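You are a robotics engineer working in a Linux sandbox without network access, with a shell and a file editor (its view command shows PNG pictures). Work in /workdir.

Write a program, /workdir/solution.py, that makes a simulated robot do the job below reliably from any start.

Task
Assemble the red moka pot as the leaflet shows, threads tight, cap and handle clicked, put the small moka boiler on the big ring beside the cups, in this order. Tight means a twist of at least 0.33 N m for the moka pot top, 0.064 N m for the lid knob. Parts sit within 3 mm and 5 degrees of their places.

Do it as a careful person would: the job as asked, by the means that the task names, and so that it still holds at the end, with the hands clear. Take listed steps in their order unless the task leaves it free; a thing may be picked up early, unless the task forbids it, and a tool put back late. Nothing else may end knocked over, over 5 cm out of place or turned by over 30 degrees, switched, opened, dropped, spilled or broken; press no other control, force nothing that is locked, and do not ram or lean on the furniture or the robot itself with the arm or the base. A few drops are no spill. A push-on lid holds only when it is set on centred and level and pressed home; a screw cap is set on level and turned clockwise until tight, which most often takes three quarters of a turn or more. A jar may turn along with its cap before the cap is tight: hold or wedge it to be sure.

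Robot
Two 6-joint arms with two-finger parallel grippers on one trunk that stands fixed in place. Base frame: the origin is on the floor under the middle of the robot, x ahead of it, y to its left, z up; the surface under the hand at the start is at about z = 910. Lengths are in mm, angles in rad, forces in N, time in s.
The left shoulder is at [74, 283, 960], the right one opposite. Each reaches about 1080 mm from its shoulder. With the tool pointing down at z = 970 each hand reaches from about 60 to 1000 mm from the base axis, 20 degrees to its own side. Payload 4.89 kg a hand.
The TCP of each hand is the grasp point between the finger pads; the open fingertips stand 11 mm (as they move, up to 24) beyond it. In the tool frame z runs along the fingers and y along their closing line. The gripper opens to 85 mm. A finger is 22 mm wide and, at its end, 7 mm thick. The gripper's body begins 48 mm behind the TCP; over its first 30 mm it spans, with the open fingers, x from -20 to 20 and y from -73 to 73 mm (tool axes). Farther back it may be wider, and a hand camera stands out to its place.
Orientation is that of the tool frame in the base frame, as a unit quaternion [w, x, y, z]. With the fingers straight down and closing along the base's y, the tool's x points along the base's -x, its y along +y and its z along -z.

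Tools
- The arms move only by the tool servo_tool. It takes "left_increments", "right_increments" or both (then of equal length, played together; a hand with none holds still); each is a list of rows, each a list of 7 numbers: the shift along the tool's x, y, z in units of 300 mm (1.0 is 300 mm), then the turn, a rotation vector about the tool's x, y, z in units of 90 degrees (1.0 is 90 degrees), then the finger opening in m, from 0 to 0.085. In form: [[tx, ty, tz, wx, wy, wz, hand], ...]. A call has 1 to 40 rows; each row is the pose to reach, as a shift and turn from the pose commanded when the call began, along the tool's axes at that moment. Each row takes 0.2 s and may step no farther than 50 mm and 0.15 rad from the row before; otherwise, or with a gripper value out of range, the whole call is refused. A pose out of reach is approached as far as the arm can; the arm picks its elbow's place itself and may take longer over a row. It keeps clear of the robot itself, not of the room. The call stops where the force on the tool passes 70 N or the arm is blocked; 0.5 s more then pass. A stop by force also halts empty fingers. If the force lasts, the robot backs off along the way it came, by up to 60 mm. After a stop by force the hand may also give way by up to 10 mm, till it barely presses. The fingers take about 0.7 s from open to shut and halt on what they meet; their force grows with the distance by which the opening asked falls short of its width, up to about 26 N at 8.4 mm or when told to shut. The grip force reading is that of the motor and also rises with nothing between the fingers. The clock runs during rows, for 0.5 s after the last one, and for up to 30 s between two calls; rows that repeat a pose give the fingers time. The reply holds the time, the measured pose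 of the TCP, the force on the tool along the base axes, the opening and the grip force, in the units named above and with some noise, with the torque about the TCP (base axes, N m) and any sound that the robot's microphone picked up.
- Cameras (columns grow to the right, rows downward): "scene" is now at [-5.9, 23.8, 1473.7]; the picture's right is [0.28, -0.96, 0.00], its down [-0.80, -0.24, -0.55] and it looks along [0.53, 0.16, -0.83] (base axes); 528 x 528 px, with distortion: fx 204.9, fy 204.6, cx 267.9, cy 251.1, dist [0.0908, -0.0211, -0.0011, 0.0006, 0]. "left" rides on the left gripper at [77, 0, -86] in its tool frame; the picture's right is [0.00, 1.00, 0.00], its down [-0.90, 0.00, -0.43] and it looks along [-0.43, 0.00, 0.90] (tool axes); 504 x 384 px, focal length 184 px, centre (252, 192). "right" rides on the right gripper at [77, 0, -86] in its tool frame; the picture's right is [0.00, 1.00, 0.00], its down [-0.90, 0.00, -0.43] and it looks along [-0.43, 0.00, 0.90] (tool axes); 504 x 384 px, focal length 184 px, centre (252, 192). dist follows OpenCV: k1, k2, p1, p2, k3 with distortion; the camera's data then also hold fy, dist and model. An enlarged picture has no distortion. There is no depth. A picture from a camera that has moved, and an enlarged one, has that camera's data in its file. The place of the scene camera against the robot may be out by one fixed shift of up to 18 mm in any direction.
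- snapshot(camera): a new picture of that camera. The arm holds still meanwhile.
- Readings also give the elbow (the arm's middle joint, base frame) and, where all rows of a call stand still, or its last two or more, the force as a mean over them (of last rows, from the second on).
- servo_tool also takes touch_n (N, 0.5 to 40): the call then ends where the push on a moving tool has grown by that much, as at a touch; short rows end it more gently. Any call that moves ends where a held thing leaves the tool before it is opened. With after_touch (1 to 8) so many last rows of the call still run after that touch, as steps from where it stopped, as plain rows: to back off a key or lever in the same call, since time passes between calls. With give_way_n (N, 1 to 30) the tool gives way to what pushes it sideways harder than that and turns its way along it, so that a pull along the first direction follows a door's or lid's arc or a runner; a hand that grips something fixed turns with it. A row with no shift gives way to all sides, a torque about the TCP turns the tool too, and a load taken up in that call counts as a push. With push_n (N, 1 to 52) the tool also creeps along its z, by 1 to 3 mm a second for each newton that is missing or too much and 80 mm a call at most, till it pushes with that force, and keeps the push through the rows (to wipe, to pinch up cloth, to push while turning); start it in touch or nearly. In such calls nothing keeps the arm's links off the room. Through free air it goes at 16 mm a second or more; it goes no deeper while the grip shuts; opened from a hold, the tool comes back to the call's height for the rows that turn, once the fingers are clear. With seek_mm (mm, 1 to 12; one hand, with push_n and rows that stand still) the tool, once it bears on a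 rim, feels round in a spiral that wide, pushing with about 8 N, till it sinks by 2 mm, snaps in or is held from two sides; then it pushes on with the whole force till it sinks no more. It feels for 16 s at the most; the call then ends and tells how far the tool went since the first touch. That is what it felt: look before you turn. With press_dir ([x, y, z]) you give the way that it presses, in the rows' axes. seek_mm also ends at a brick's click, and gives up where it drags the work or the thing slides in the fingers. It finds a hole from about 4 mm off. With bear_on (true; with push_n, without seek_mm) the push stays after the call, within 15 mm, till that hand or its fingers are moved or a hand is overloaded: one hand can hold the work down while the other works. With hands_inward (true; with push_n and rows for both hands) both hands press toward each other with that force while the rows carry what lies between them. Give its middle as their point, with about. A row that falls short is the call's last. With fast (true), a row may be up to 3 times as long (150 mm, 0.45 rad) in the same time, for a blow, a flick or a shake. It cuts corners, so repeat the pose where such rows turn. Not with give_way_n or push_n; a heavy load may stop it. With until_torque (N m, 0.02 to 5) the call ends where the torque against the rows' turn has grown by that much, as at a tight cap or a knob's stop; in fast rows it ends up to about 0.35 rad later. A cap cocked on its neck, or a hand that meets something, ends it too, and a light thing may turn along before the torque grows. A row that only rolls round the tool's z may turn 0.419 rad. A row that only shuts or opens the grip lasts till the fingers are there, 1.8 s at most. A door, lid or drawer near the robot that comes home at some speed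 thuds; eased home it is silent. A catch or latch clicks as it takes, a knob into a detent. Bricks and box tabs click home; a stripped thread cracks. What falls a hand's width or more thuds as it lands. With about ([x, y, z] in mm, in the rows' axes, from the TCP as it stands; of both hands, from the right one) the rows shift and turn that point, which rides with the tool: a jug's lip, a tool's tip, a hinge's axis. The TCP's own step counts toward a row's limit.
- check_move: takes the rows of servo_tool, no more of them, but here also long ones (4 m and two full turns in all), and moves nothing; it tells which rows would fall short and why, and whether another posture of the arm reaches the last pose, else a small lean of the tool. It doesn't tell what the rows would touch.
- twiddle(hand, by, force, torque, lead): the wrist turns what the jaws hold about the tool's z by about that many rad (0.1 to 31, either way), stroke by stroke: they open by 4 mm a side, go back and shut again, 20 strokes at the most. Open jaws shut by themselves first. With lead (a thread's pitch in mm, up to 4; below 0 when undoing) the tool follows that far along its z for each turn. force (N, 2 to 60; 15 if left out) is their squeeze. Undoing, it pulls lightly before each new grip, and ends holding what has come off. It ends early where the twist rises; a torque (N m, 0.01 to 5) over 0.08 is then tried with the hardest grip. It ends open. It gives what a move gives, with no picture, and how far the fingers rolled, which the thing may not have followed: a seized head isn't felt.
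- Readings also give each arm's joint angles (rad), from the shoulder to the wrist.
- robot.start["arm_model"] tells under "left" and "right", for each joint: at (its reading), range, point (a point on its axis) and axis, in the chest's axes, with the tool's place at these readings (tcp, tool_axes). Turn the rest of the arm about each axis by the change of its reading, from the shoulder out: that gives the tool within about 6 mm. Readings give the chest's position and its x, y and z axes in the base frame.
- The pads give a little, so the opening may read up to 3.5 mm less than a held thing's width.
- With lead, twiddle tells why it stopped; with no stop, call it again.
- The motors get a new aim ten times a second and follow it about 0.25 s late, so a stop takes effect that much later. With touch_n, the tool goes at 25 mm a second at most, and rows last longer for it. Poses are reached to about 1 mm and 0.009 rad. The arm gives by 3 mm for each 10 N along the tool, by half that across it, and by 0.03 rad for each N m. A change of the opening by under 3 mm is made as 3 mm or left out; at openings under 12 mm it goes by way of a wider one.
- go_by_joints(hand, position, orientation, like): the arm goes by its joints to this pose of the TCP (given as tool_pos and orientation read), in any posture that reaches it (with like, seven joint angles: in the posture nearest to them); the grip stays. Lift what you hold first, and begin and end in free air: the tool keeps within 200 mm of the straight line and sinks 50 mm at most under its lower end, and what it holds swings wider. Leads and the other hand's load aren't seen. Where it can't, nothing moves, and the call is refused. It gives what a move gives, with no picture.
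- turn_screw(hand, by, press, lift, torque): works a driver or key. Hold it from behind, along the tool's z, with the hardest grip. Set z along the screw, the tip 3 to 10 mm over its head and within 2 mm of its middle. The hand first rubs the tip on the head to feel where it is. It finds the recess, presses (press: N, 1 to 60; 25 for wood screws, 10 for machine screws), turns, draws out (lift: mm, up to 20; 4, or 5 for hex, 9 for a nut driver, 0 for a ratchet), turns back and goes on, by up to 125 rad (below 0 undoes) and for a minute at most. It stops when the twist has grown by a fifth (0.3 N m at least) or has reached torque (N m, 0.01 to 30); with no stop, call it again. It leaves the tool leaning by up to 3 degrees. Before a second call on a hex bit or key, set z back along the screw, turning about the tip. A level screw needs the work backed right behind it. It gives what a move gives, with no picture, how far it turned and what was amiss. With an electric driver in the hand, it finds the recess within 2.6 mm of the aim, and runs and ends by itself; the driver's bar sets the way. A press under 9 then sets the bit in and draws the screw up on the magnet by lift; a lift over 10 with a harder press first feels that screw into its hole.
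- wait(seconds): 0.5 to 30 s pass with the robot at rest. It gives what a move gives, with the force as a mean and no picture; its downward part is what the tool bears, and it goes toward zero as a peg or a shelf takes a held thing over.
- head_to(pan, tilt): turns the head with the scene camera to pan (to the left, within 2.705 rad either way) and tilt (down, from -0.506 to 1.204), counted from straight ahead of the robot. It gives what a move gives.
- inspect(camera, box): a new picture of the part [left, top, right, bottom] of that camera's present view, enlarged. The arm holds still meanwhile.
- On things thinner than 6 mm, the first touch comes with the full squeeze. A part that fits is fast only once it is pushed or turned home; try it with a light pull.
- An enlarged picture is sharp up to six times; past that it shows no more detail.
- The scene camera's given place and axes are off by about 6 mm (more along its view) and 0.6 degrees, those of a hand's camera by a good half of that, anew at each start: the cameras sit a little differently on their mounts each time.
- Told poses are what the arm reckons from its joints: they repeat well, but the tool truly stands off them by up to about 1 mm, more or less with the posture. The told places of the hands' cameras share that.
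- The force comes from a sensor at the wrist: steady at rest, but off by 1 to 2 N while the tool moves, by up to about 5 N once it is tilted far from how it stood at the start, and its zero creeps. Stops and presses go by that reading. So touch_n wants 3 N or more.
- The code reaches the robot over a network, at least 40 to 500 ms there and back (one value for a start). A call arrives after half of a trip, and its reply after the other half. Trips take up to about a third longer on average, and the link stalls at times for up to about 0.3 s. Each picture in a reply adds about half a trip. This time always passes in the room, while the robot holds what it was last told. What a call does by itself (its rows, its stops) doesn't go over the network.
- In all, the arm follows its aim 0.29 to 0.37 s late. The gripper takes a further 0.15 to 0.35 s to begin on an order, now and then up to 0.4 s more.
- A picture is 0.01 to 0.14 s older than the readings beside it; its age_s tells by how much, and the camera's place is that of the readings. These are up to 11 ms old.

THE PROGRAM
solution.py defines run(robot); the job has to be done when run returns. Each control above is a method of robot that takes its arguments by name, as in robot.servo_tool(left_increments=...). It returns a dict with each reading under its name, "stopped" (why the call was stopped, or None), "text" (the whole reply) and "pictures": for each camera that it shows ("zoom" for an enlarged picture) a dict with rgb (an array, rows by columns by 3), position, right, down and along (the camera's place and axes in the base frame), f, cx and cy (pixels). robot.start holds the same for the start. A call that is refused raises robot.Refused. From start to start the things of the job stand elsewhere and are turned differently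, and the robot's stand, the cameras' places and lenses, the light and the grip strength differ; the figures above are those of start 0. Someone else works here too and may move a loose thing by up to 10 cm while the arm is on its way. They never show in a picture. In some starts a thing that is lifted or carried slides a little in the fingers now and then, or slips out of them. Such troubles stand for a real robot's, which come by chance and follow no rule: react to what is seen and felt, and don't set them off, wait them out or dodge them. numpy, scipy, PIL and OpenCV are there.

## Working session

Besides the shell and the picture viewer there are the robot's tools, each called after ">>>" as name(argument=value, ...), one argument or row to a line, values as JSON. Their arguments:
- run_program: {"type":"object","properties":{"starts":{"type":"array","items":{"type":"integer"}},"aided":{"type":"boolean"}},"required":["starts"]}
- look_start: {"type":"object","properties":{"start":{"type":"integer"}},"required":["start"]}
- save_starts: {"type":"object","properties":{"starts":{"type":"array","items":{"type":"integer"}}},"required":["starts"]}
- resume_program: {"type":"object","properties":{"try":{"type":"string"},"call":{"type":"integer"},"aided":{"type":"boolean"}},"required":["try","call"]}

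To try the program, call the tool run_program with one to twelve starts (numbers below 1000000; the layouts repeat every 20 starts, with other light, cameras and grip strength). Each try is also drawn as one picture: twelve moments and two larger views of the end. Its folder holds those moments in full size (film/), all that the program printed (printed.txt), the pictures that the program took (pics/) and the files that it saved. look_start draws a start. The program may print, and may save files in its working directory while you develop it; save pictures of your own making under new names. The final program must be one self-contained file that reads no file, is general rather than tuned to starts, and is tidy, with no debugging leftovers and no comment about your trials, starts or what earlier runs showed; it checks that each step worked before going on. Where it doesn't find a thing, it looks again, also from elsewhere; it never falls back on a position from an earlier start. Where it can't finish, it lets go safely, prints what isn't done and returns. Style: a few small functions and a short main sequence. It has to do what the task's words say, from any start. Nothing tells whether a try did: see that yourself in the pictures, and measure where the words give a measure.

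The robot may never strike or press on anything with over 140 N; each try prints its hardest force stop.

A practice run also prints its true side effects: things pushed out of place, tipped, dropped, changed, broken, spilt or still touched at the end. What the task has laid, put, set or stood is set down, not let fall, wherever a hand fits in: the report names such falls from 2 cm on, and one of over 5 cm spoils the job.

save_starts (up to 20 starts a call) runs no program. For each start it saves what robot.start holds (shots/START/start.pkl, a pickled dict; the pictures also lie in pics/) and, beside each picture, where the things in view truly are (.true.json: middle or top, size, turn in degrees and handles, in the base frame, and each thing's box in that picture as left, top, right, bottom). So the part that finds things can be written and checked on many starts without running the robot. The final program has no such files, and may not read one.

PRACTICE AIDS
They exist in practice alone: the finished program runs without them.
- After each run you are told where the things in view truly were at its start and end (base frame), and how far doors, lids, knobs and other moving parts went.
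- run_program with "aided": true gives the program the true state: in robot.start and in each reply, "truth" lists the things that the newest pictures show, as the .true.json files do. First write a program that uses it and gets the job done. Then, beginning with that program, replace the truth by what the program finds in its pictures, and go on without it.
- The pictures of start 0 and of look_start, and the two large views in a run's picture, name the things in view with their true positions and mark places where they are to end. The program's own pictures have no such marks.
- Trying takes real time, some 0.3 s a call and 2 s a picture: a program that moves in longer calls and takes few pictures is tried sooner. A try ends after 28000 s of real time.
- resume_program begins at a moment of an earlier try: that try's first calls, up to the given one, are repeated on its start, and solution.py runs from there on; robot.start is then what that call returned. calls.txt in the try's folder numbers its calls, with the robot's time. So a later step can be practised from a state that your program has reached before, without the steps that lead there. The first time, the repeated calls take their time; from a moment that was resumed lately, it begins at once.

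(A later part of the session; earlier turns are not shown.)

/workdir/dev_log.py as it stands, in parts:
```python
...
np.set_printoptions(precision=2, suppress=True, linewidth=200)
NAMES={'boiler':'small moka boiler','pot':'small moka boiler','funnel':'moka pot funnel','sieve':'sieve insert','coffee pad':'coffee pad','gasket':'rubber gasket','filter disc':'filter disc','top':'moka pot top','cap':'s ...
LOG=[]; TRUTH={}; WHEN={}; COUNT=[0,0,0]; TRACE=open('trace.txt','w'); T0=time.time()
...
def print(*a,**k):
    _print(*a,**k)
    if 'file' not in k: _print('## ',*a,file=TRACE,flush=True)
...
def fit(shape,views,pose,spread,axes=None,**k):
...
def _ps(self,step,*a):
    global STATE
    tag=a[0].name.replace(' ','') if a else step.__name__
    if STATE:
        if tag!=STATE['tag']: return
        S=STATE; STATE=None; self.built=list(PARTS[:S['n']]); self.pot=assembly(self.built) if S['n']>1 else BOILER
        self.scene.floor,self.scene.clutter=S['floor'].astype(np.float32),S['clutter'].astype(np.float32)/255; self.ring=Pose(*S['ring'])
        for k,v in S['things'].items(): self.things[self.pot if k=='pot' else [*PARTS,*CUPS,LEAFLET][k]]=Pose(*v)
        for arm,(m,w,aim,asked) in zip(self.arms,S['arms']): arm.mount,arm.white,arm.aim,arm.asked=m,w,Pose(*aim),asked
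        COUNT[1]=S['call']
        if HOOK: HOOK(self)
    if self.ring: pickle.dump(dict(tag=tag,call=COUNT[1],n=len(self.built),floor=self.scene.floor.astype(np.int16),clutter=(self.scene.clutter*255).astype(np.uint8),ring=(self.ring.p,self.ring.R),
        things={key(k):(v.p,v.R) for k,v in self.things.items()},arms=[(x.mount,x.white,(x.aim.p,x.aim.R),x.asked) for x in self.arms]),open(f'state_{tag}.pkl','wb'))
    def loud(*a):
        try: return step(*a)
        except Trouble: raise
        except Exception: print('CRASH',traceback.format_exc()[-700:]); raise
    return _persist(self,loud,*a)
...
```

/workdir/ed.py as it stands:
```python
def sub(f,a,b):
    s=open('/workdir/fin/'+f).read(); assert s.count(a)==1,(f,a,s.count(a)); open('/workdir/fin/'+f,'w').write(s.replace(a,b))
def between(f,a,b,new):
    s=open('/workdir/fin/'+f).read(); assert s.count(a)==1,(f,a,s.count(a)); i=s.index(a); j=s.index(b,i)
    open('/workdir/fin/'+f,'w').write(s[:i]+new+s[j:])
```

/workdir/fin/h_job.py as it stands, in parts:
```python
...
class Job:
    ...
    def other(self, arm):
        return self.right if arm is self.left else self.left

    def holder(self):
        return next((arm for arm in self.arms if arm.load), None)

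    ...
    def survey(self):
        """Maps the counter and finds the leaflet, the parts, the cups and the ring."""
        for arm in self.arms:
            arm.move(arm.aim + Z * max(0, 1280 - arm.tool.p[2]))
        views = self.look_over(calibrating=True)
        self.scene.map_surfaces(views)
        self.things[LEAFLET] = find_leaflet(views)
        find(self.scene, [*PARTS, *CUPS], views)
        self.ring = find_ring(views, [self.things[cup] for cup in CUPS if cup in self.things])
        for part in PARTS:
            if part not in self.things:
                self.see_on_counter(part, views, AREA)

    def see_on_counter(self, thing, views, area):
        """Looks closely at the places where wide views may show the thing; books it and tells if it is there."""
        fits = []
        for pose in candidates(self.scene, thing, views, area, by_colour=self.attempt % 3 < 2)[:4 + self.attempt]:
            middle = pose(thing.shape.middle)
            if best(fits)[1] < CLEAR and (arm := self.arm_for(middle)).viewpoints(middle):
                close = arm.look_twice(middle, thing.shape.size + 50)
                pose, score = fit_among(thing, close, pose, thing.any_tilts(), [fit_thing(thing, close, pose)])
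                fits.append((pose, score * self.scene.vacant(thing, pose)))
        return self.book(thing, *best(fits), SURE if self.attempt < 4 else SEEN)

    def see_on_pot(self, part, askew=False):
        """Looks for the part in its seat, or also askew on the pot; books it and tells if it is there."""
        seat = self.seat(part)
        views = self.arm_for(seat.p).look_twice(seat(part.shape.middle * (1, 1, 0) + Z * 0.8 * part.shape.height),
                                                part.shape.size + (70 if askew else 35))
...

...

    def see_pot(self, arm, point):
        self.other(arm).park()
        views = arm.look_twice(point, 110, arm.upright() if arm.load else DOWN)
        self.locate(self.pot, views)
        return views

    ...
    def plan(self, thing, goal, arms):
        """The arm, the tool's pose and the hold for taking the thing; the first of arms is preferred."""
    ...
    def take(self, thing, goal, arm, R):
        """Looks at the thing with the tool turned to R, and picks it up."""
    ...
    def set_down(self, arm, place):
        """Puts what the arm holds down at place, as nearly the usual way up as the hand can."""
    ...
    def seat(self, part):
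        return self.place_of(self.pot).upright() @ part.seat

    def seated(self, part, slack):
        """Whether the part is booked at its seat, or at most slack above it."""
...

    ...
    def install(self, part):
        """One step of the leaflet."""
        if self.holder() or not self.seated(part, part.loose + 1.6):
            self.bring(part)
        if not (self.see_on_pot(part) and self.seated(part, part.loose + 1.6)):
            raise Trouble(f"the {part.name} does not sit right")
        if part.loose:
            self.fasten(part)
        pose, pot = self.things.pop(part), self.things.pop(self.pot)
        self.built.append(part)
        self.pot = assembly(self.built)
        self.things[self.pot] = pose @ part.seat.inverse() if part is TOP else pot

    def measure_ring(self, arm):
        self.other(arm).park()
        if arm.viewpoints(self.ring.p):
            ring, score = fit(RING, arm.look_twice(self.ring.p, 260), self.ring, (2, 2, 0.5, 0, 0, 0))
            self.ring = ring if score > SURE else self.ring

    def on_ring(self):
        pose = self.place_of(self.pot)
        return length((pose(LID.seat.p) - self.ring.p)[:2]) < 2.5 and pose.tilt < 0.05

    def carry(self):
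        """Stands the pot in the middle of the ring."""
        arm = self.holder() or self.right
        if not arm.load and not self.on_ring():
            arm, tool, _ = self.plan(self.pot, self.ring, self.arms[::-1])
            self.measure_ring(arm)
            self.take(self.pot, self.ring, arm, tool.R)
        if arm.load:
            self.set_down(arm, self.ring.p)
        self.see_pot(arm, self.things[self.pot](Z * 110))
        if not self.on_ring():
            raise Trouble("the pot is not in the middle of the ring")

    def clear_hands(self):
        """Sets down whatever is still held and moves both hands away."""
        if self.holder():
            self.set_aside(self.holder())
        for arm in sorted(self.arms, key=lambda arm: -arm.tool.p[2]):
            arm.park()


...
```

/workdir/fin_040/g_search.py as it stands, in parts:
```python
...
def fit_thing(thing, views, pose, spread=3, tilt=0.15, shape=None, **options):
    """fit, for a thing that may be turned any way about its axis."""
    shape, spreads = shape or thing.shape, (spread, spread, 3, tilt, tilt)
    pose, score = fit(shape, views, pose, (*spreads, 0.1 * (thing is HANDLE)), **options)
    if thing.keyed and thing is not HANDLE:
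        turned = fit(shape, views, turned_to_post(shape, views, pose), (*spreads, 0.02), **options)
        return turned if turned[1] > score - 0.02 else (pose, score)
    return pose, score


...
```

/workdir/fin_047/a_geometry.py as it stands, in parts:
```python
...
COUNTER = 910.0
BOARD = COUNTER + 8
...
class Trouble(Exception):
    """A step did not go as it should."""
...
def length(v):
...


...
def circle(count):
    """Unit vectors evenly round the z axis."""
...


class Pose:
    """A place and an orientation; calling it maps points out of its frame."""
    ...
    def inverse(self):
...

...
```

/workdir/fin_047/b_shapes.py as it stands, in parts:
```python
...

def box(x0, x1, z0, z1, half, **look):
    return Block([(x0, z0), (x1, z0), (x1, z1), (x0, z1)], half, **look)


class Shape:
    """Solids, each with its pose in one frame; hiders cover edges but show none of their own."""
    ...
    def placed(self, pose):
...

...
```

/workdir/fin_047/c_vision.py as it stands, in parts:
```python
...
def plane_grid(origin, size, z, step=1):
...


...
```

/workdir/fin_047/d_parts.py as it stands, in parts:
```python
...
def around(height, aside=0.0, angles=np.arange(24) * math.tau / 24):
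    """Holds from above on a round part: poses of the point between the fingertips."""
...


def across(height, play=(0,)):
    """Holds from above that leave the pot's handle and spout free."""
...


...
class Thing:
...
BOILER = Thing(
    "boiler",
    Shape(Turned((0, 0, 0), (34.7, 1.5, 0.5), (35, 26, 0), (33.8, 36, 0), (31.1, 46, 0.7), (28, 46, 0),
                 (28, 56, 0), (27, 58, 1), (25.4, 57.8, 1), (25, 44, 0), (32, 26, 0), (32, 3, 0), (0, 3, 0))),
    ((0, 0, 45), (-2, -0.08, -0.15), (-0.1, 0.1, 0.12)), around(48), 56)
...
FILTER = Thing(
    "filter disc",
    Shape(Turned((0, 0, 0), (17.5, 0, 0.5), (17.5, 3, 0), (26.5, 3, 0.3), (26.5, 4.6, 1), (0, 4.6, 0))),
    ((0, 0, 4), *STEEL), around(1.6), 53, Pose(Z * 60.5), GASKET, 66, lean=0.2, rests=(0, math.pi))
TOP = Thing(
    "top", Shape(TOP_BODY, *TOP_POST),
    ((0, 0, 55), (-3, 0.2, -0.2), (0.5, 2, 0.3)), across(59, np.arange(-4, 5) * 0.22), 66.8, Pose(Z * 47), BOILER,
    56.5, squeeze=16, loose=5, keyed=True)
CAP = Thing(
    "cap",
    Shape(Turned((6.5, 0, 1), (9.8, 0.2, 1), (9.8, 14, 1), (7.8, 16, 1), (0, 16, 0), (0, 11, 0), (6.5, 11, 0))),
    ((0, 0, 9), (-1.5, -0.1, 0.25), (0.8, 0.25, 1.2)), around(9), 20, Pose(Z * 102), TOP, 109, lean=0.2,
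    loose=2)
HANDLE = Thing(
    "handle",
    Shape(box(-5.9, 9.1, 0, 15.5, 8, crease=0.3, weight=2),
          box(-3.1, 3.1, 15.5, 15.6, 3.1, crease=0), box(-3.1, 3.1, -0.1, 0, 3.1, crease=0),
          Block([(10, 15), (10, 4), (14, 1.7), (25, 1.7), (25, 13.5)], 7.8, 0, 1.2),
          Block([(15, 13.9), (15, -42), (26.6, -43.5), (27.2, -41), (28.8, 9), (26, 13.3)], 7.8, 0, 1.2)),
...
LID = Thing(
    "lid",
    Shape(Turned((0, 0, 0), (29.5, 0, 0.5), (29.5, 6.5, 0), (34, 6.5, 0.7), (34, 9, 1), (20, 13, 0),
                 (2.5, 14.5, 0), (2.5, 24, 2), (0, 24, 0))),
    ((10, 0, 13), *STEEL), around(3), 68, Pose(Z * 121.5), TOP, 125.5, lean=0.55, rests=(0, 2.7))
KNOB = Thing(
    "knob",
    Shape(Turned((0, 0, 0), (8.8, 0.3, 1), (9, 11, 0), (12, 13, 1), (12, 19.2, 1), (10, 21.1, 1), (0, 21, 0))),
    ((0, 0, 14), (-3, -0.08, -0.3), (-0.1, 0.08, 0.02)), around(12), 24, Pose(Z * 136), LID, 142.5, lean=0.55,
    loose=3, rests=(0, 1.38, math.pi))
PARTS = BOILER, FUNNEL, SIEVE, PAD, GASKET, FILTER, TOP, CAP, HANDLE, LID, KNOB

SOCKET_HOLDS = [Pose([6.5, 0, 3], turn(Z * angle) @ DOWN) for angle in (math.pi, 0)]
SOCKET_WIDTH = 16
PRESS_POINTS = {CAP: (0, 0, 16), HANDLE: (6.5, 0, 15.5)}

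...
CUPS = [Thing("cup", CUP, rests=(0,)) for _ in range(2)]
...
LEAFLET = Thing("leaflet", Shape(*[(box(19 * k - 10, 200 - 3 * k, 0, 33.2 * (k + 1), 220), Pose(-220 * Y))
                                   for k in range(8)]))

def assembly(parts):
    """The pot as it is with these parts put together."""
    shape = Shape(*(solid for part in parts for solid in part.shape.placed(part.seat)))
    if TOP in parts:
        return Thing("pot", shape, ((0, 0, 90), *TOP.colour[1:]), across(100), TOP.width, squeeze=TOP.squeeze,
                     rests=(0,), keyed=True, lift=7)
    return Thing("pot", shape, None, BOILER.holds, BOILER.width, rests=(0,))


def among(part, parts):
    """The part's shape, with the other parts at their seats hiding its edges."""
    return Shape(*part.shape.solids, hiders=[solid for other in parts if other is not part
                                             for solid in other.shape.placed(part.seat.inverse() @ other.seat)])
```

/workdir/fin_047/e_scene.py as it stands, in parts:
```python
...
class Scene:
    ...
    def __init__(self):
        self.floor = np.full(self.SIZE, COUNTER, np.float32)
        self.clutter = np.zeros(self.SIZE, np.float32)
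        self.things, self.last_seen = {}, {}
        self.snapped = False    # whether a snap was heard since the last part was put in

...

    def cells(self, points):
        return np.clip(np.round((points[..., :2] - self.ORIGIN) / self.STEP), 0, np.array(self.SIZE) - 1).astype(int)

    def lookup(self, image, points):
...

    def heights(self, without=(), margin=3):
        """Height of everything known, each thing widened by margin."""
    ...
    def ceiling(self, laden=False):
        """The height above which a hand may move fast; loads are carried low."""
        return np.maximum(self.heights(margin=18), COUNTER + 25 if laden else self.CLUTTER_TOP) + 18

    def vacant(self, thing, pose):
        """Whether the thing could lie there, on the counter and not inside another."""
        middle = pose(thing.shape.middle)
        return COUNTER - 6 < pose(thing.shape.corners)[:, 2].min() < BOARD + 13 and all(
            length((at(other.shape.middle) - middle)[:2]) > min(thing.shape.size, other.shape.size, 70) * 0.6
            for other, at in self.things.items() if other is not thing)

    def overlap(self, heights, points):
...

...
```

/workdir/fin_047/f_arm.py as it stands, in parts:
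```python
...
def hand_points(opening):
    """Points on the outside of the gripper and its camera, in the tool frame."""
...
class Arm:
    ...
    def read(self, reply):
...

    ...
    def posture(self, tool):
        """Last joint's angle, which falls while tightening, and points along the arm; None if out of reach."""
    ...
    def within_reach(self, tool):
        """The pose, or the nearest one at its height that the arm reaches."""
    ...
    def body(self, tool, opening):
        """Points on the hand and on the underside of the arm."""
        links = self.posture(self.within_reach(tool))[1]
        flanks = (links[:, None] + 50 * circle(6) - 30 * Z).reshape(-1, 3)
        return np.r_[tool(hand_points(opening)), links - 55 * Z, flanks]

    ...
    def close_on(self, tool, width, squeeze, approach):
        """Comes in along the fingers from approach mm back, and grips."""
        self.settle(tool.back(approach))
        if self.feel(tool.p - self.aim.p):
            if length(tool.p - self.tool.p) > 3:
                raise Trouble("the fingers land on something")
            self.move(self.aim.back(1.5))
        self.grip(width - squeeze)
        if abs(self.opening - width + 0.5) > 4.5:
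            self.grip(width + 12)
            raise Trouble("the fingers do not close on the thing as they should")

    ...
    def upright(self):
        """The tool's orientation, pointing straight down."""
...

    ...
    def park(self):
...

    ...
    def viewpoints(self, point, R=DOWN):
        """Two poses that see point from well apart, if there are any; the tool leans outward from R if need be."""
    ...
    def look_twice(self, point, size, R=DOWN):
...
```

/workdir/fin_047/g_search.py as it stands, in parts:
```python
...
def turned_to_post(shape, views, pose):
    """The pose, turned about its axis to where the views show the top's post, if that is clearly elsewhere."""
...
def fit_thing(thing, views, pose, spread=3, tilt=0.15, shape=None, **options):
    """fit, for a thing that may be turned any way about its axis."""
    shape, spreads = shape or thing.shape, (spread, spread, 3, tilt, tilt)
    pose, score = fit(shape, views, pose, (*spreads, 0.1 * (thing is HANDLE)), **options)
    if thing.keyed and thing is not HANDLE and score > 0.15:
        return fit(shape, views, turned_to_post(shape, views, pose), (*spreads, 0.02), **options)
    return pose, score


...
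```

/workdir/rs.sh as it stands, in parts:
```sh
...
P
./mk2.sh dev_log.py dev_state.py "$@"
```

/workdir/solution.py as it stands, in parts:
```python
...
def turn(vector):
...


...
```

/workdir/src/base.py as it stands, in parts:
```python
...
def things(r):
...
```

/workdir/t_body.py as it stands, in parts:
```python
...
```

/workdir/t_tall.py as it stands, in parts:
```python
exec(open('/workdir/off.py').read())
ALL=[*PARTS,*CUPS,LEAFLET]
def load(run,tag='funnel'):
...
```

View /workdir/pics/b.png

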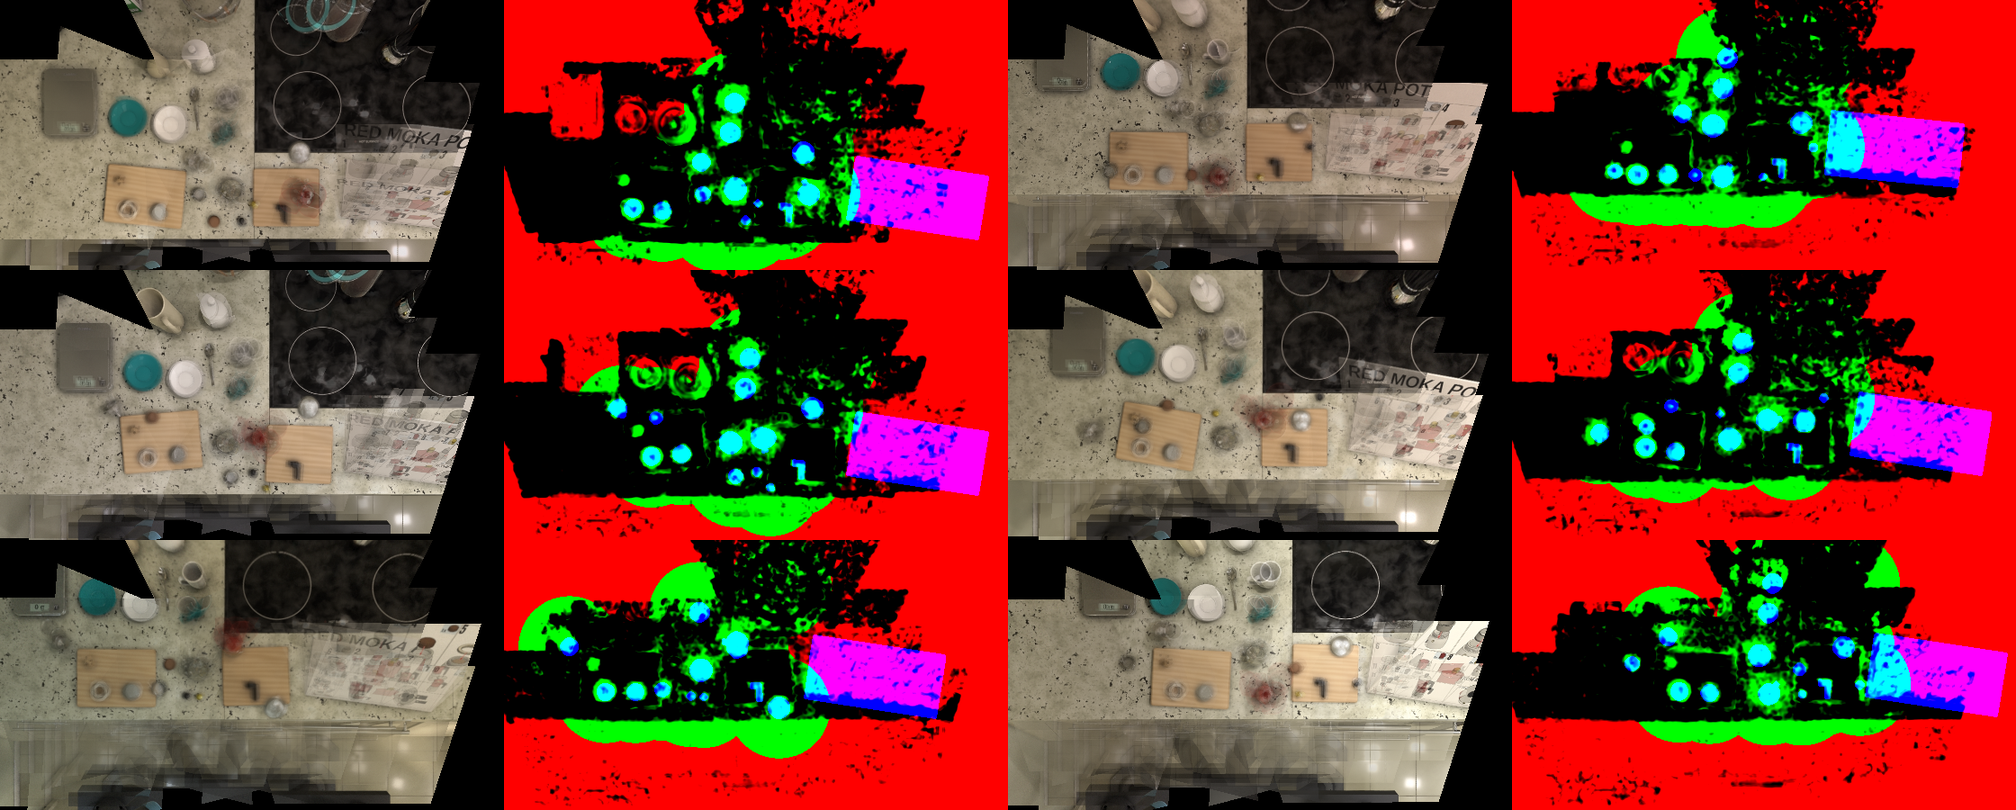

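```bash
cd /workdir && export OMP_NUM_THREADS=1 OPENBLAS_NUM_THREADS=1 && cat ed.py && python3 - <<'E'
import json,glob
for f in sorted(glob.glob('shots/5/pics/*scene.true.json'))[:1]:
    t=json.load(open(f)); t=t['things'] if isinstance(t,dict) else t
    for x in t: print(x['name'],x['centre'],x['size'])
E
sed -i 's/^body=.*/body=Shape(*(s for p in PARTS[6:9] for s in p.shape.placed(p.seat)),hiders=cover+BOILER.shape.solids)/' t_body.py && python3 t_body.py '047_start12[459]' '047_start11[238]' | cut -c1-170
```

```text
def sub(f,a,b):
    s=open('/workdir/fin/'+f).read(); assert s.count(a)==1,(f,a,s.count(a)); open('/workdir/fin/'+f,'w').write(s.replace(a,b))
def between(f,a,b,new):
    s=open('/workdir/fin/'+f).read(); assert s.count(a)==1,(f,a,s.count(a)); i=s.index(a); j=s.index(b,i)
    open('/workdir/fin/'+f,'w').write(s[:i]+new+s[j:])
small moka boiler [415.0, 10.0, 939.0] [70.0, 75.0, 58.0]
moka pot funnel [507.0, 121.0, 936.0] [54.0, 54.0, 52.0]
sieve insert [401.0, 115.0, 918.0] [43.0, 43.0, 17.0]
coffee pad [311.0, 64.0, 916.0] [37.0, 37.0, 13.0]
rubber gasket [355.0, 349.0, 929.0] [54.0, 54.0, 6.0]
filter disc [345.0, 250.0, 928.0] [53.0, 53.0, 5.0]
moka pot lid [537.0, -219.0, 924.0] [68.0, 68.0, 24.0]
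moka pot top [403.0, -236.0, 958.0] [85.0, 67.0, 81.0]
splash cap [370.0, -67.0, 926.0] [20.0, 20.0, 16.0]
moka pot handle [337.0, -161.0, 926.0] [34.0, 16.0, 59.0]
lid knob [313.0, -27.0, 920.0] [24.0, 24.0, 21.0]
047_start124 700 fit_anyhow full 0.38 body 0.51 d foot [-0.1 -3.4  0. ] d top [-0.1 -1.   0. ] tilt 1.5 0.7 0.4s
047_start124 709 check_hold full 0.41 body 0.48 d foot [ 1.1 -0.5  0.6] d top [-0.9 -0.2  0.6] tilt 0.3 1.0 0.2s
047_start124 723 check_hold full 0.42 body 0.48 d foot [-1.  -0.2 -0.5] d top [-0.6 -0.  -0.5] tilt 0.2 0.1 0.2s
047_start124 732 fit_anyhow full 0.50 body 0.44 d foot [0.6 0.7 0.3] d top [-0.5  0.   0.3] tilt 0.2 0.6 0.4s
047_start125 571 fit_anyhow full 0.33 body 0.48 d foot [ 1.1 -6.4  0.3] d top [-0.1 -0.6  0.5] tilt 3.2 0.6 0.3s
047_start125 580 check_hold full 0.43 body 0.48 d foot [-1.8 -0.  -1.1] d top [-0.5 -0.  -1.1] tilt 0.6 0.8 0.1s
047_start125 597 fit_anyhow full 0.21 body 0.32 d foot [-1.  -2.  -2.2] d top [-0.4 -0.2 -2.2] tilt 3.1 3.0 0.3s
047_start125 605 check_hold full 0.28 body 0.43 d foot [-1.3  1.7 -4.6] d top [-1.   0.1 -4.6] tilt 3.7 3.5 0.1s
047_start125 614 check_hold full 0.27 body 0.52 d foot [-1.2  0.6 -4. ] d top [-0.8  0.1 -4. ] tilt 1.0 0.7 0.1s
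047_start125 622 fit_anyhow full 0.23 body 0.41 d foot [ 1.7 -2.7  3.9] d top [-1.1  1.8  3.8] tilt 0.3 2.2 0.3s
047_start125 695 see_on_counter full 0.22 body 0.39 d foot [ 1.1  0.4 -0.3] d top [-0.4 -0.1 -0.3] tilt 0.4 0.4 0.3s
047_start125 762 see_on_counter full 0.21 body 0.36 d foot [ 1.   0.7 -0.2] d top [-0.2  0.1 -0.2] tilt 0.4 0.3 0.4s
047_start125 786 see_on_counter full 0.23 body 0.39 d foot [ 0.4 -0.5 -0.1] d top [-0.3  0.  -0.1] tilt 0.2 0.4 0.3s
047_start129 592 fit_anyhow full 0.26 body 0.38 d foot [-0.5  1.4 -2.5] d top [ 0.2  0.7 -2.5] tilt 0.8 0.4 0.3s
047_start129 601 check_hold full 0.30 body 0.44 d foot [ 0.1  0.6 -1.5] d top [ 0.3 -0.  -1.5] tilt 0.5 0.7 0.1s
047_start129 614 check_hold full 0.37 body 0.36 d foot [-0.1 -0.4 -0.6] d top [ 0.2  0.1 -0.6] tilt 0.6 0.6 0.1s
047_start129 623 fit_anyhow full 0.32 body 0.37 d foot [ 0.   0.3 -0. ] d top [-0.4 -0.3 -0. ] tilt 0.1 0.3 0.3s
047_start112 570 fit_anyhow full 0.31 body 0.44 d foot [-0.  -5.7  0.3] d top [ 0.2 -0.6  0.4] tilt 2.7 0.7 0.3s
047_start112 579 check_hold full 0.32 body 0.46 d foot [-2.1 -2.8 -2.9] d top [ 0.4 -0.4 -3. ] tilt 0.1 1.7 0.1s
047_start112 594 check_hold full 0.36 body 0.40 d foot [-0.9  0.4  0.7] d top [0.2 0.1 0.7] tilt 0.5 0.9 0.1s
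047_start112 602 fit_anyhow full 0.37 body 0.38 d foot [0.2 0.2 0.1] d top [-0.3  0.1  0.1] tilt 0.2 0.4 0.3s
047_start113 599 fit_anyhow full 0.27 body 0.38 d foot [1.3 1.1 1.1] d top [ 0.3 -0.7  1.1] tilt 0.2 1.1 0.3s
047_start113 608 check_hold full 0.38 body 0.41 d foot [-0.2  0.4 -0.2] d top [ 0.  -0.4 -0.2] tilt 0.2 0.2 0.1s
047_start113 627 check_hold full 0.33 body 0.28 d foot [-2.  -0.6  2.5] d top [-0.2  0.3  2.4] tilt 0.6 1.4 0.1s
047_start113 635 fit_anyhow full 0.29 body 0.33 d foot [-3.9 -0.1  1.5] d top [-0.8  0.   1.5] tilt 0.4 1.8 0.3s
047_start118 561 fit_anyhow full 0.32 body 0.43 d foot [ 0.4 -0.3 -3.5] d top [ 1.2  1.3 -3.5] tilt 0.6 0.3 0.3s
047_start118 631 see_on_counter full 0.51 body 0.54 d foot [-0.9 -0.4 -0.1] d top [ 0.3  0.5 -0.1] tilt 0.4 0.4 0.4s
047_start118 640 fit_anyhow full 0.37 body 0.46 d foot [ 0.  -0.1 -1.3] d top [ 0.2  1.2 -1.3] tilt 0.5 0.4 0.4s
047_start118 648 check_hold full 0.38 body 0.49 d foot [-0.5  0.3 -3.2] d top [-1.1 -0.2 -3.3] tilt 0.5 0.8 0.2s
047_start118 661 check_hold full 0.36 body 0.54 d foot [0.9 0.  2. ] d top [ 0.3 -0.1  2. ] tilt 0.9 1.2 0.2s
047_start118 669 fit_anyhow full 0.43 body 0.42 d foot [-0.1 -0.2  0. ] d top [ 0.2 -0.6  0. ] tilt 0.3 0.3 0.4sTraceback (most recent call last):
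  File "<stdin>", line 4, in <module>
KeyError: 'centre'
```

```bash
cd /workdir && export OMP_NUM_THREADS=1 OPENBLAS_NUM_THREADS=1 && cat rs.sh dev_slip.py mk2.sh && python3 - <<'E'
from ed import *
sub('f_arm.py','''        flanks = (links[:, None] + 50 * circle(6) - 30 * Z).reshape(-1, 3)''','''        flanks = (links[:, None] + 55 * circle(6) - 45 * Z).reshape(-1, 3)''')
sub('f_arm.py','''        if abs(self.opening - width + 0.5) > 4.5:''','''        if not -7 < self.opening - width < 4:''')
sub('b_shapes.py','''def box(x0''','''class Blank:
    """A solid that takes up room and hides edges, but whose own edges are not relied on."""

    def __init__(self, solid):
        self.corners, self.inside = solid.corners, solid.inside

    def edges(self, eye, step):
        return ()


def box(x0''')
sub('d_parts.py','''GASKET, FILTER, TOP, CAP, HANDLE, LID, KNOB
''','''GASKET, FILTER, TOP, CAP, HANDLE, LID, KNOB
COVER = Thing(
    "lid with its knob", Shape(*LID.shape.solids, *KNOB.shape.placed(LID.seat.inverse() @ KNOB.seat)),
    ((0, 0, 28), *KNOB.colour[1:]), around(26.5), KNOB.width, LID.seat, TOP, LID.entered, lean=0.55, rests=(0,))
''')
between('d_parts.py','def assembly(parts)','def among','''def assembly(parts):
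    """The pot as it is with these parts put together; once finished, it is told by its top and handle."""
    shape = Shape(*((Blank(solid) if COVER in parts and part not in (TOP, HANDLE) else solid, at)
                    for part in parts for solid, at in part.shape.placed(part.seat)))
    if TOP in parts:
        colour = None if {LID, COVER} & {*parts} else ((0, 0, 90), *TOP.colour[1:])
        return Thing("pot", shape, colour, across(100), TOP.width, squeeze=TOP.squeeze, rests=(0,), keyed=True, lift=7)
    return Thing("pot", shape, None, BOILER.holds, BOILER.width, rests=(0,))


''')
sub('e_scene.py','''        self.things, self.last_seen = {}, {}
''','''        self.back = np.zeros(self.SIZE, bool)
        self.things, self.last_seen = {}, {}
''')
sub('e_scene.py','''    def cells(self, points):''','''    def fence_off(self, ring):
        """Marks the back of the counter, behind the ring, where tall things stand."""
        offsets = plane_grid(self.ORIGIN, self.SIZE, ring[2], self.STEP) - ring
        self.back = (offsets[..., 0] > 60) & (np.linalg.norm(offsets, axis=-1) > 160)

    def cells(self, points):''')
sub('e_scene.py','''        return np.maximum(self.heights(margin=18), COUNTER + 25 if laden else self.CLUTTER_TOP) + 18''','''        unknown = np.where(self.back, COUNTER + 200, COUNTER + 25 if laden else self.CLUTTER_TOP)
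        return np.maximum(self.heights(margin=18), unknown) + 18''')
between('e_scene.py','        middle = pose(thing.shape.middle)\n        return COUNTER - 6','            length((at(other','''        middle, lowest = pose(thing.shape.middle), pose(thing.shape.corners)[:, 2].min()
        return COUNTER - 6 < lowest < BOARD + 13 and not self.lookup(self.back, middle) and all(
''')
sub('h_job.py','''if cup in self.things])
''','''if cup in self.things])
        self.scene.fence_off(self.ring.p)
''')
sub('g_search.py','''        return fit(shape, views, turned_to_post(shape, views, pose), (*spreads, 0.02), **options)
''','''        turned = fit(shape, views, turned_to_post(shape, views, pose), (*spreads, 0.02), **options)
        if turned[1] > score - 0.02:
            return turned
''')
between('h_job.py','        pose, pot = self.things.pop(part)','    def measure_ring','''        pose = self.things.pop(part)
        self.rebuild([*self.built[:-1], COVER] if part is KNOB else [*self.built, part],
                     pose @ part.seat.inverse() if part is TOP else self.things[self.pot])

    def rebuild(self, parts, pose):
        """Books the pot as made of these parts."""
        del self.things[self.pot]
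        self.built, self.pot = parts, assembly(parts)
        self.things[self.pot] = pose

''')
between('h_job.py','    def on_ring(self)','    def clear_hands','''    def carry(self):
        """Stands the pot in the middle of the ring; if that shifts the lid, both are done again in their order."""
        if COVER not in self.built:
            self.install(COVER)
        if not self.holder():
            arm, tool, _ = self.plan(self.pot, self.ring, self.arms[::-1])
            self.measure_ring(arm)
            self.take(self.pot, self.ring, arm, tool.R)
        arm = self.holder()
        self.set_down(arm, self.ring.p)
        self.see_pot(arm, self.things[self.pot](Z * 110), 150)
        pose = self.things[self.pot]
        if length((pose(LID.seat.p) - self.ring.p)[:2]) > 2.5 or pose.tilt > 0.05:
            raise Trouble("the pot is not in the middle of the ring")
        self.rebuild(self.built[:-1], Pose(self.ring.p, pose.upright().R))
        self.things[COVER] = self.seat(COVER)
        if not (self.see_on_pot(COVER) and self.seated(COVER, 3)):
            raise Trouble("the lid has shifted")

''')
sub('h_job.py','''    def see_pot(self, arm, point):
        self.other(arm).park()
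        views = arm.look_twice(point, 110,''','''    def see_pot(self, arm, point, size=110):
        self.other(arm).park()
        views = arm.look_twice(point, size,''')
s=open('dev_log.py').read()
s=s.replace("'knob':'lid knob'}","'knob':'lid knob','lid with its knob':'moka pot lid'}")
s=s.replace("[*PARTS,*CUPS,LEAFLET]","[*PARTS,*CUPS,LEAFLET,COVER]")
s=s.replace("self.built=list(PARTS[:S['n']]);","self.built=list(PARTS[:S['n']]) if tag!='carry' else [*PARTS[:9],COVER];")
s=s.replace("self.ring=Pose(*S['ring'])","self.ring=Pose(*S['ring']); self.scene.fence_off(self.ring.p)")
open('dev_log.py','w').write(s)
E
cat > t_plan2.py <<'E'
from t_tall import *
class R: 
    start={f'{s}_{k}':v for s in ('left','right') for k,v in dict(orientation=[0,0,1,0],tool_pos=[500,0,1200],ft_force=[0,0,0],ft_torque=[0,0,0],opening=85).items()}
new=Arm.body
def old(self,tool,opening):
    links = self.posture(self.within_reach(tool))[1]
    return np.r_[tool(hand_points(opening)), links - 55 * Z, (links[:, None] + 50 * circle(6) - 30 * Z).reshape(-1, 3)]
for d in sorted(glob.glob('runs/04[57]_start1[01]?')):
    run=d[5:]
    for n,part in enumerate(PARTS):
        tag=part.name.replace(' ','')
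        if not glob.glob(f'{d}/state_{tag}.pkl'): continue
        sc,ring,S=load(run,tag)
        if part not in sc.things or sc.things[part].p[1]>-100: continue
        out=[]
        for body in (old,new):
            Arm.body=body
            j=Job(R()); j.scene=sc; j.things=sc.things; j.pot=[t for t in sc.things if t.name=='pot'][0]
            if body is new: sc.fence_off(ring.p)
            for a in j.arms: a.scene=sc; a.tool=a.aim=a.home
            goal,arms=(None,j.arms[::-1]) if part is HANDLE else (j.seat(part),j.arms)
            a,t,h=j.plan(part,goal,arms)
            vp=a.viewpoints(sc.things[part](part.shape.middle),t.R)
            out.append((a.side,round(math.degrees(math.pi-t.tilt)),round(sc.overlap(sc.heights([part]),new(a,t,60)[-63:])),[int(v.p[2]) for v in vp]))
        print(run,part.name,sc.things[part].p.round(),*out,'DIFF' if out[0]!=out[1] else '',flush=True)
E
python3 t_plan2.py
```

```text
#!/bin/bash
# rs.sh RUN TAG [extra dev files]: builds a solution that goes on from that state
R=$1; T=$2; shift 2
python3 - <<P
import pickle,zlib,base64
b=open('runs/$R/state_$T.pkl','rb').read(); print('resume $R call',pickle.loads(b)['call'])
open('dev_state.py','w').write('import zlib,base64\nSTATE=pickle.loads(zlib.decompress(base64.b64decode(%r)))\n'%base64.b64encode(zlib.compress(b)))
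P
./mk2.sh dev_log.py dev_state.py "$@"

_run2=run
def run(robot):
    r=np.random.default_rng(int(robot.start['pictures']['scene']['rgb'].sum())%100000)
    names=['funnel','sieve','coffee pad','gasket','filter disc','top','cap','handle','lid','knob']
    for n in r.choice(names,3,replace=False): SLIPS[str(n)]=round(float(r.uniform(0.05,0.9)),2)
    print('fake',SLIPS)
    _run2(robot)
#!/bin/bash
cat fin/[a-y]_*.py "$@" > solution.py; python3 -c "exec(open('solution.py').read())"
045_start100 knob [ 457. -158.  918.] ('left', 1, -95, [1014, 1014]) ('left', 1, -95, [1014, 1014]) 
045_start101 top [ 522. -153.  914.] ('left', 10, -207, [1028, 1031]) ('left', 10, -207, [1028, 1031]) 
045_start101 handle [ 405. -245.  925.] ('right', 4, -210, [1055, 1012]) ('right', 4, -210, [1055, 1012]) 
045_start101 lid [ 587. -303.  911.] ('left', 16, -71, [1033, 1006]) ('left', 16, -71, [1033, 1006]) 
045_start102 handle [ 401. -100.  925.] ('right', 1, -162, [1012, 1011]) ('right', 1, -162, [1012, 1011]) 
045_start102 lid [ 335. -205.  913.] ('right', 12, -185, [1045, 1017]) ('right', 12, -185, [1045, 1017]) 
045_start102 knob [ 569. -133.  911.] ('left', 1, -105, [1007, 1009]) ('left', 1, -105, [1007, 1009]) 
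045_start103 top [ 391. -245.  918.] ('right', 1, -248, [1046, 1042]) ('right', 1, -248, [1046, 1042]) 
045_start103 handle [ 399. -150.  926.] ('right', 1, -199, [1009, 1020]) ('right', 1, -199, [1009, 1020]) 
045_start103 lid [ 578. -249.  912.] ('left', 4, -92, [1014, 1029]) ('left', 4, -92, [1014, 1029]) 
045_start103 knob [ 415. -109.  918.] ('left', 1, -96, [1036, 1016]) ('left', 1, -96, [1036, 1016]) 
045_start104 cap [ 332. -108.  920.] ('right', 40, -101, [1022, 1021]) ('right', 40, -101, [1022, 1021]) 
045_start104 handle [ 398. -191.  926.] ('right', 1, -198, [1014, 1011]) ('right', 1, -198, [1014, 1011]) 
045_start104 lid [ 589. -249.  912.] ('left', 4, -91, [1013, 1011]) ('left', 4, -91, [1013, 1011]) 
045_start105 top [ 397. -238.  919.] ('right', 1, -150, [1133, 1044]) ('right', 1, -150, [1133, 1044]) 
045_start105 handle [ 350. -150.  926.] ('right', 0, -166, [1010, 1021]) ('right', 0, -166, [1010, 1021]) 
045_start105 lid [ 537. -220.  912.] ('left', 4, -102, [1016, 1011]) ('left', 4, -102, [1016, 1011]) 
045_start106 lid [ 531. -177.  914.] ('left', 10, -115, [1022, 1084]) ('left', 10, -115, [1022, 1084]) 
045_start107 top [ 638. -163.  912.] ('left', 5, -209, [1044, 1045]) ('left', 5, -209, [1044, 1045]) 
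045_start107 handle [ 451. -199.  924.] ('right', 4, -199, [1015, 1026]) ('right', 4, -199, [1015, 1026]) 
045_start107 lid [ 392. -278.  916.] ('right', 14, -180, [1045, 1025]) ('right', 14, -180, [1045, 1025]) 
045_start108 top [ 600. -161.  915.] ('left', 10, -230, [1031, 1040]) ('left', 10, -230, [1031, 1040]) 
045_start108 handle [ 451. -200.  926.] ('right', 3, -214, [1012, 1017]) ('right', 3, -214, [1012, 1017]) 
045_start108 lid [ 626. -319.  911.] ('left', 15, -52, [1084, 1021]) ('left', 15, -52, [1084, 1021]) 
045_start108 knob [ 365. -264.  910.] ('right', 2, -222, [1027, 1005]) ('right', 2, -222, [1027, 1005]) 
045_start110 top [ 638. -122.  918.] ('left', 4, -219, [1040, 1044]) ('left', 4, -219, [1040, 1044]) 
045_start110 handle [ 501. -149.  926.] ('right', 2, -198, [1014, 1010]) ('right', 2, -198, [1014, 1010]) 
045_start110 lid [ 655. -255.  915.] ('left', 12, -66, [1018, 1031]) ('left', 12, -66, [1018, 1031]) 
045_start110 knob [ 573. -205.  919.] ('left', 1, -95, [1010, 1016]) ('left', 1, -95, [1010, 1016]) 
045_start111 handle [ 452. -150.  926.] ('right', 0, -214, [1010, 1012]) ('right', 0, -214, [1010, 1012]) 
045_start111 lid [ 502. -259.  917.] ('left', 9, -100, [1021, 1087]) ('left', 9, -100, [1021, 1087]) 
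045_start111 knob [ 369. -177.  910.] ('right', 2, -223, [1008, 1026]) ('right', 2, -223, [1008, 1026]) 
047_start112 handle [ 451. -151.  926.] ('right', 2, -213, [1013, 1009]) ('right', 2, -213, [1013, 1009]) 
047_start112 lid [ 545. -196.  918.] ('left', 1, -112, [1012, 1004]) ('left', 1, -112, [1012, 1004]) 
047_start112 knob [ 623. -261.  911.] ('left', 4, -68, [1032, 1084]) ('left', 4, -68, [1032, 1084]) 
047_start113 lid [ 490. -139.  915.] ('left', 11, -190, [1014, 1072]) ('left', 11, -190, [1014, 1072]) 
047_start114 coffee pad [ 617. -180.  919.] ('left', 1, -154, [1021, 1019]) ('left', 1, -154, [1021, 1019]) 
047_start114 cap [ 533. -189.  919.] ('left', 3, -220, [1008, 1017]) ('left', 3, -220, [1008, 1017]) 
047_start114 handle [ 565. -252.  927.] ('right', 2, -214, [1043, 1009]) ('right', 2, -214, [1043, 1009]) 
047_start114 lid [ 691. -327.  919.] ('right', 1, 5, [1048, 1015]) ('right', 9, -42, [1082, 1031]) DIFF
047_start114 knob [ 566. -381.  918.] ('left', 21, -78, [1023, 1010]) ('left', 21, -78, [1023, 1010]) 
047_start115 top [ 537. -300.  916.] ('left', 6, -191, [1039, 1134]) ('left', 6, -191, [1039, 1134]) 
047_start115 cap [ 392. -201.  918.] ('right', 2, -214, [1008, 1014]) ('right', 2, -214, [1008, 1014]) 
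047_start115 handle [ 382. -249.  925.] ('right', 1, -212, [1078, 1013]) ('right', 1, -212, [1078, 1013]) 
047_start115 knob [ 469. -264.  918.] ('left', 2, -87, [1023, 1025]) ('left', 2, -87, [1023, 1025]) 
047_start116 top [ 425. -113.  918.] ('left', 15, -203, [1052, 1063]) ('left', 15, -203, [1052, 1063]) 
047_start116 handle [ 375. -204.  927.] ('right', 3, -165, [1015, 1017]) ('right', 3, -165, [1015, 1017]) 
047_start116 lid [ 434. -287.  919.] ('left', 1, -111, [1018, 1018]) ('left', 1, -111, [1018, 1018]) 
047_start116 knob [ 445. -212.  919.] ('left', 1, -96, [1017, 1016]) ('left', 1, -96, [1017, 1016]) 
047_start117 cap [ 479. -179.  911.] ('left', 1, -221, [1004, 1004]) ('left', 1, -221, [1004, 1004]) 
047_start117 handle [ 550. -200.  928.] ('right', 1, -215, [1015, 1012]) ('right', 1, -215, [1015, 1012]) 
047_start117 lid [ 665. -201.  918.] ('left', 1, -93, [1017, 1040]) ('left', 1, -93, [1017, 1040]) 
047_start117 knob [ 721. -101.  911.] ('left', 1, -87, [1009, 1008]) ('left', 1, -87, [1009, 1008]) 
047_start118 lid [ 636. -186.  916.] ('left', 8, -103, [1094, 1016]) ('left', 8, -103, [1094, 1016]) 
047_start118 knob [ 557. -227.  918.] ('left', 21, -178, [1029, 1090]) ('left', 21, -178, [1029, 1090]) 
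```

```bash
cd /workdir && cat > dev_x1.py <<'E'

def HOOK(job):
    for a in job.arms: a.aim=a.tool; a.asked=a.opening
    job.things[job.pot]=Pose((523.5,-86.1,927.7),job.things[job.pot].R)
E
./rs.sh 047_start125 carry dev_x1.py
```

```text
Traceback (most recent call last):
  File "<stdin>", line 2, in <module>
FileNotFoundError: [Errno 2] No such file or directory: 'runs/047_start125/state_carry.pkl'
cat: dev_state.py: No such file or directory
```

>>> resume_program(
  try="047_start125",
  call=589,
  aided=true,
)

```text
start 125: the program ran to its end; ended at 1618 s after 278 calls; force stops 0; side effects: none; picture: runs/048_start125/film.png
truly, at the start (base frame, mm): small moka boiler middle [415.0, 10.0, 939.0], turned -165.0 degrees; moka pot funnel middle [507.0, 121.0, 936.0], turned 11.0 degrees; sieve insert middle [401.0, 115.0, 918.0], turned 29.0 degrees; coffee pad middle [312.0, 64.0, 916.0], turned 49.0 degrees; rubber gasket middle [355.0, 349.0, 929.0], turned -95.0 degrees; filter disc middle [345.0, 250.0, 928.0], turned -95.0 degrees; moka pot lid middle [537.0, -219.0, 924.0], turned 15.0 degrees; moka pot top middle [403.0, -236.0, 958.0], turned 18.0 degrees; splash cap middle [370.0, -67.0, 926.0], turned -158.0 degrees; moka pot handle middle [337.0, -161.0, 926.0], turned -90.0 degrees; lid knob middle [313.0, -27.0, 920.0], turned 154.0 degrees; big ring beside the cups top [695.0, -245.0, 912.0], turned -90.0 degrees; saucer middle [630.0, 210.0, 918.0], turned -90.0 degrees; long beech board middle [395.0, 295.0, 924.0], turned -95.0 degrees; espresso cup middle [595.0, 30.0, 938.0], turned 150.0 degrees; short beech board middle [390.0, -175.0, 914.0], turned -90.0 degrees
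truly, at the end (base frame, mm): small moka boiler middle [517.0, -107.0, 940.0], turned -107.0 degrees; moka pot funnel middle [519.0, -108.0, 945.0], turned 68.0 degrees; sieve insert middle [518.0, -109.0, 960.0], turned 158.0 degrees; coffee pad middle [517.0, -109.0, 961.0], turned 107.0 degrees; rubber gasket middle [518.0, -108.0, 972.0], turned -39.0 degrees; filter disc middle [517.0, -109.0, 974.0], turned -40.0 degrees; moka pot lid middle [515.0, -104.0, 1048.0], turned 32.0 degrees; moka pot top middle [514.0, -111.0, 998.0], turned -117.0 degrees; splash cap middle [515.0, -107.0, 1022.0], turned -155.0 degrees; moka pot handle middle [492.0, -154.0, 1002.0], turned -117.0 degrees; lid knob middle [514.0, -106.0, 1060.0], turned -65.0 degrees; big ring beside the cups top [695.0, -245.0, 912.0], turned -90.0 degrees; swing-top jar lid middle [922.0, -246.0, 1019.0], turned to 192.0 degrees (shut 0.0, open 192.0); swing-top coffee jar middle [959.0, -353.0, 977.0], turned -71.0 degrees; espresso maker lid middle [860.0, -528.0, 1080.0], turned to -0.0 degrees (shut 0.0, open 108.0); espresso maker top middle [860.0, -529.0, 1024.0], turned -94.0 degrees
truly, parts that move: kitchen scale tare button slides from 0 (shut) to 2 (open) mm: -0 at the start, -0 to -0 on the way, -0 at the end; espresso maker lid turns from 0 (shut) to 108 (open) degrees: -0 at the start, -0 to -0 on the way, -0 at the end; swing-top jar lid turns from 0 (shut) to 192 (open) degrees: 192 at the start, 192 to 192 on the way, 192 at the end; front left ring knob turns from 0 (shut) to 285 (open) degrees: 0 at the start, 0 to 0 on the way, 0 at the end; rear left ring knob turns from 0 (shut) to 285 (open) degrees: 0 at the start, 0 to 0 on the way, 0 at the end; timer dial turns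 from 0 (shut) to 300 (open) degrees: 0 at the start, 0 to 0 on the way, 0 at the end; top cutlery unit drawer slides from 0 (shut) to 475 (open) mm: 0 at the start, 0 to 0 on the way, 0 at the end; pantry cupboard drawer slides from 0 (shut) to 475 (open) mm: 0 at the start, 0 to 0 on the way, 0 at the end
Trouble: the funnel is not to be seen
Trouble: the funnel is not to be seen
abort too many surveys
real 1596 cpu 412
```

```bash
cd /workdir && ls runs/047_start125/ && cat > dev_x1.py <<'E'

STATE['tag']='carry'; STATE['n']=10
STATE['things']={k:v for k,v in STATE['things'].items() if k=='pot' or k>10}
def HOOK(job):
    for a in job.arms: a.aim=a.tool; a.asked=a.opening
    job.things[job.pot]=Pose((523.5,-86.1,927.7),turn(Z*3.12))
E
T=$(ls -t runs/047_start125/state_*.pkl | grep -v clear | head -1 | sed 's/.*state_//; s/.pkl//'); echo $T; ./rs.sh 047_start125 $T dev_x1.py; python3 -c "
exec(open('solution.py').read()); print(STATE['tag'],STATE['things'].keys())"
```

```text
calls.txt
film
film.png
log.pkl
pics
printed.txt
solution.py
state_cap.pkl
state_coffeepad.pkl
state_filterdisc.pkl
state_funnel.pkl
state_g.pkl
state_gasket.pkl
state_handle.pkl
state_knob.pkl
state_lid.pkl
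state_sieve.pkl
state_top.pkl
trace.txt
g
resume 047_start125 call 562
carry dict_keys([13, 11, 12, 'pot'])
```

```bash
cd /workdir && sed -i "s/if tag!='carry' else/if tag!='g' else/" dev_log.py && sed -i "s/STATE\['tag'\]='carry'; //" dev_x1.py && ./rs.sh 047_start125 g dev_x1.py
```

```text
resume 047_start125 call 562
```

>>> resume_program(
  try="047_start125",
  call=589,
  aided=true,
)

```text
start 125: the program ran to its end; ended at 1162 s after 104 calls; force stops 0; side effects: none; picture: runs/049_start125/film.png
truly, at the start (base frame, mm): small moka boiler middle [415.0, 10.0, 939.0], turned -165.0 degrees; moka pot funnel middle [507.0, 121.0, 936.0], turned 11.0 degrees; sieve insert middle [401.0, 115.0, 918.0], turned 29.0 degrees; coffee pad middle [312.0, 64.0, 916.0], turned 49.0 degrees; rubber gasket middle [355.0, 349.0, 929.0], turned -95.0 degrees; filter disc middle [345.0, 250.0, 928.0], turned -95.0 degrees; moka pot lid middle [537.0, -219.0, 924.0], turned 15.0 degrees; moka pot top middle [403.0, -236.0, 958.0], turned 18.0 degrees; splash cap middle [370.0, -67.0, 926.0], turned -158.0 degrees; moka pot handle middle [337.0, -161.0, 926.0], turned -90.0 degrees; lid knob middle [313.0, -27.0, 920.0], turned 154.0 degrees; big ring beside the cups top [695.0, -245.0, 912.0], turned -90.0 degrees; saucer middle [630.0, 210.0, 918.0], turned -90.0 degrees; long beech board middle [395.0, 295.0, 924.0], turned -95.0 degrees; espresso cup middle [595.0, 30.0, 938.0], turned 150.0 degrees; short beech board middle [390.0, -175.0, 914.0], turned -90.0 degrees
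truly, at the end (base frame, mm): small moka boiler middle [694.0, -243.0, 941.0], turned -169.0 degrees; moka pot lid middle [694.0, -246.0, 1045.0], turned 14.0 degrees; moka pot top middle [690.0, -246.0, 999.0], turned -179.0 degrees; moka pot handle middle [642.0, -246.0, 1004.0], turned -180.0 degrees; lid knob middle [694.0, -246.0, 1058.0], turned -85.0 degrees; big ring beside the cups top [695.0, -245.0, 912.0], turned -90.0 degrees; moka pot leaflet middle [396.0, -575.0, 1043.0], turned -97.0 degrees; espresso maker lid middle [860.0, -528.0, 1080.0], turned to -0.0 degrees (shut 0.0, open 108.0)
truly, parts that move: top cutlery unit drawer slides from 0 (shut) to 475 (open) mm: 0 at the start, 0 to 0 on the way, 0 at the end; swing-top jar lid turns from 0 (shut) to 192 (open) degrees: 192 at the start, 192 to 192 on the way, 192 at the end; front left ring knob turns from 0 (shut) to 285 (open) degrees: 0 at the start, 0 to 0 on the way, 0 at the end; espresso maker lid turns from 0 (shut) to 108 (open) degrees: -0 at the start, -0 to -0 on the way, -0 at the end; oven mode dial turns from 0 (shut) to 270 (open) degrees: 0 at the start, 0 to 0 on the way, 0 at the end; swing-top jar clasp turns from 0 (shut) to 75 (open) degrees: 33 at the start, 33 to 33 on the way, 33 at the end
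Trouble: the lid has shifted
The moka pot is assembled and stands on the ring.
real 329 cpu 73
```

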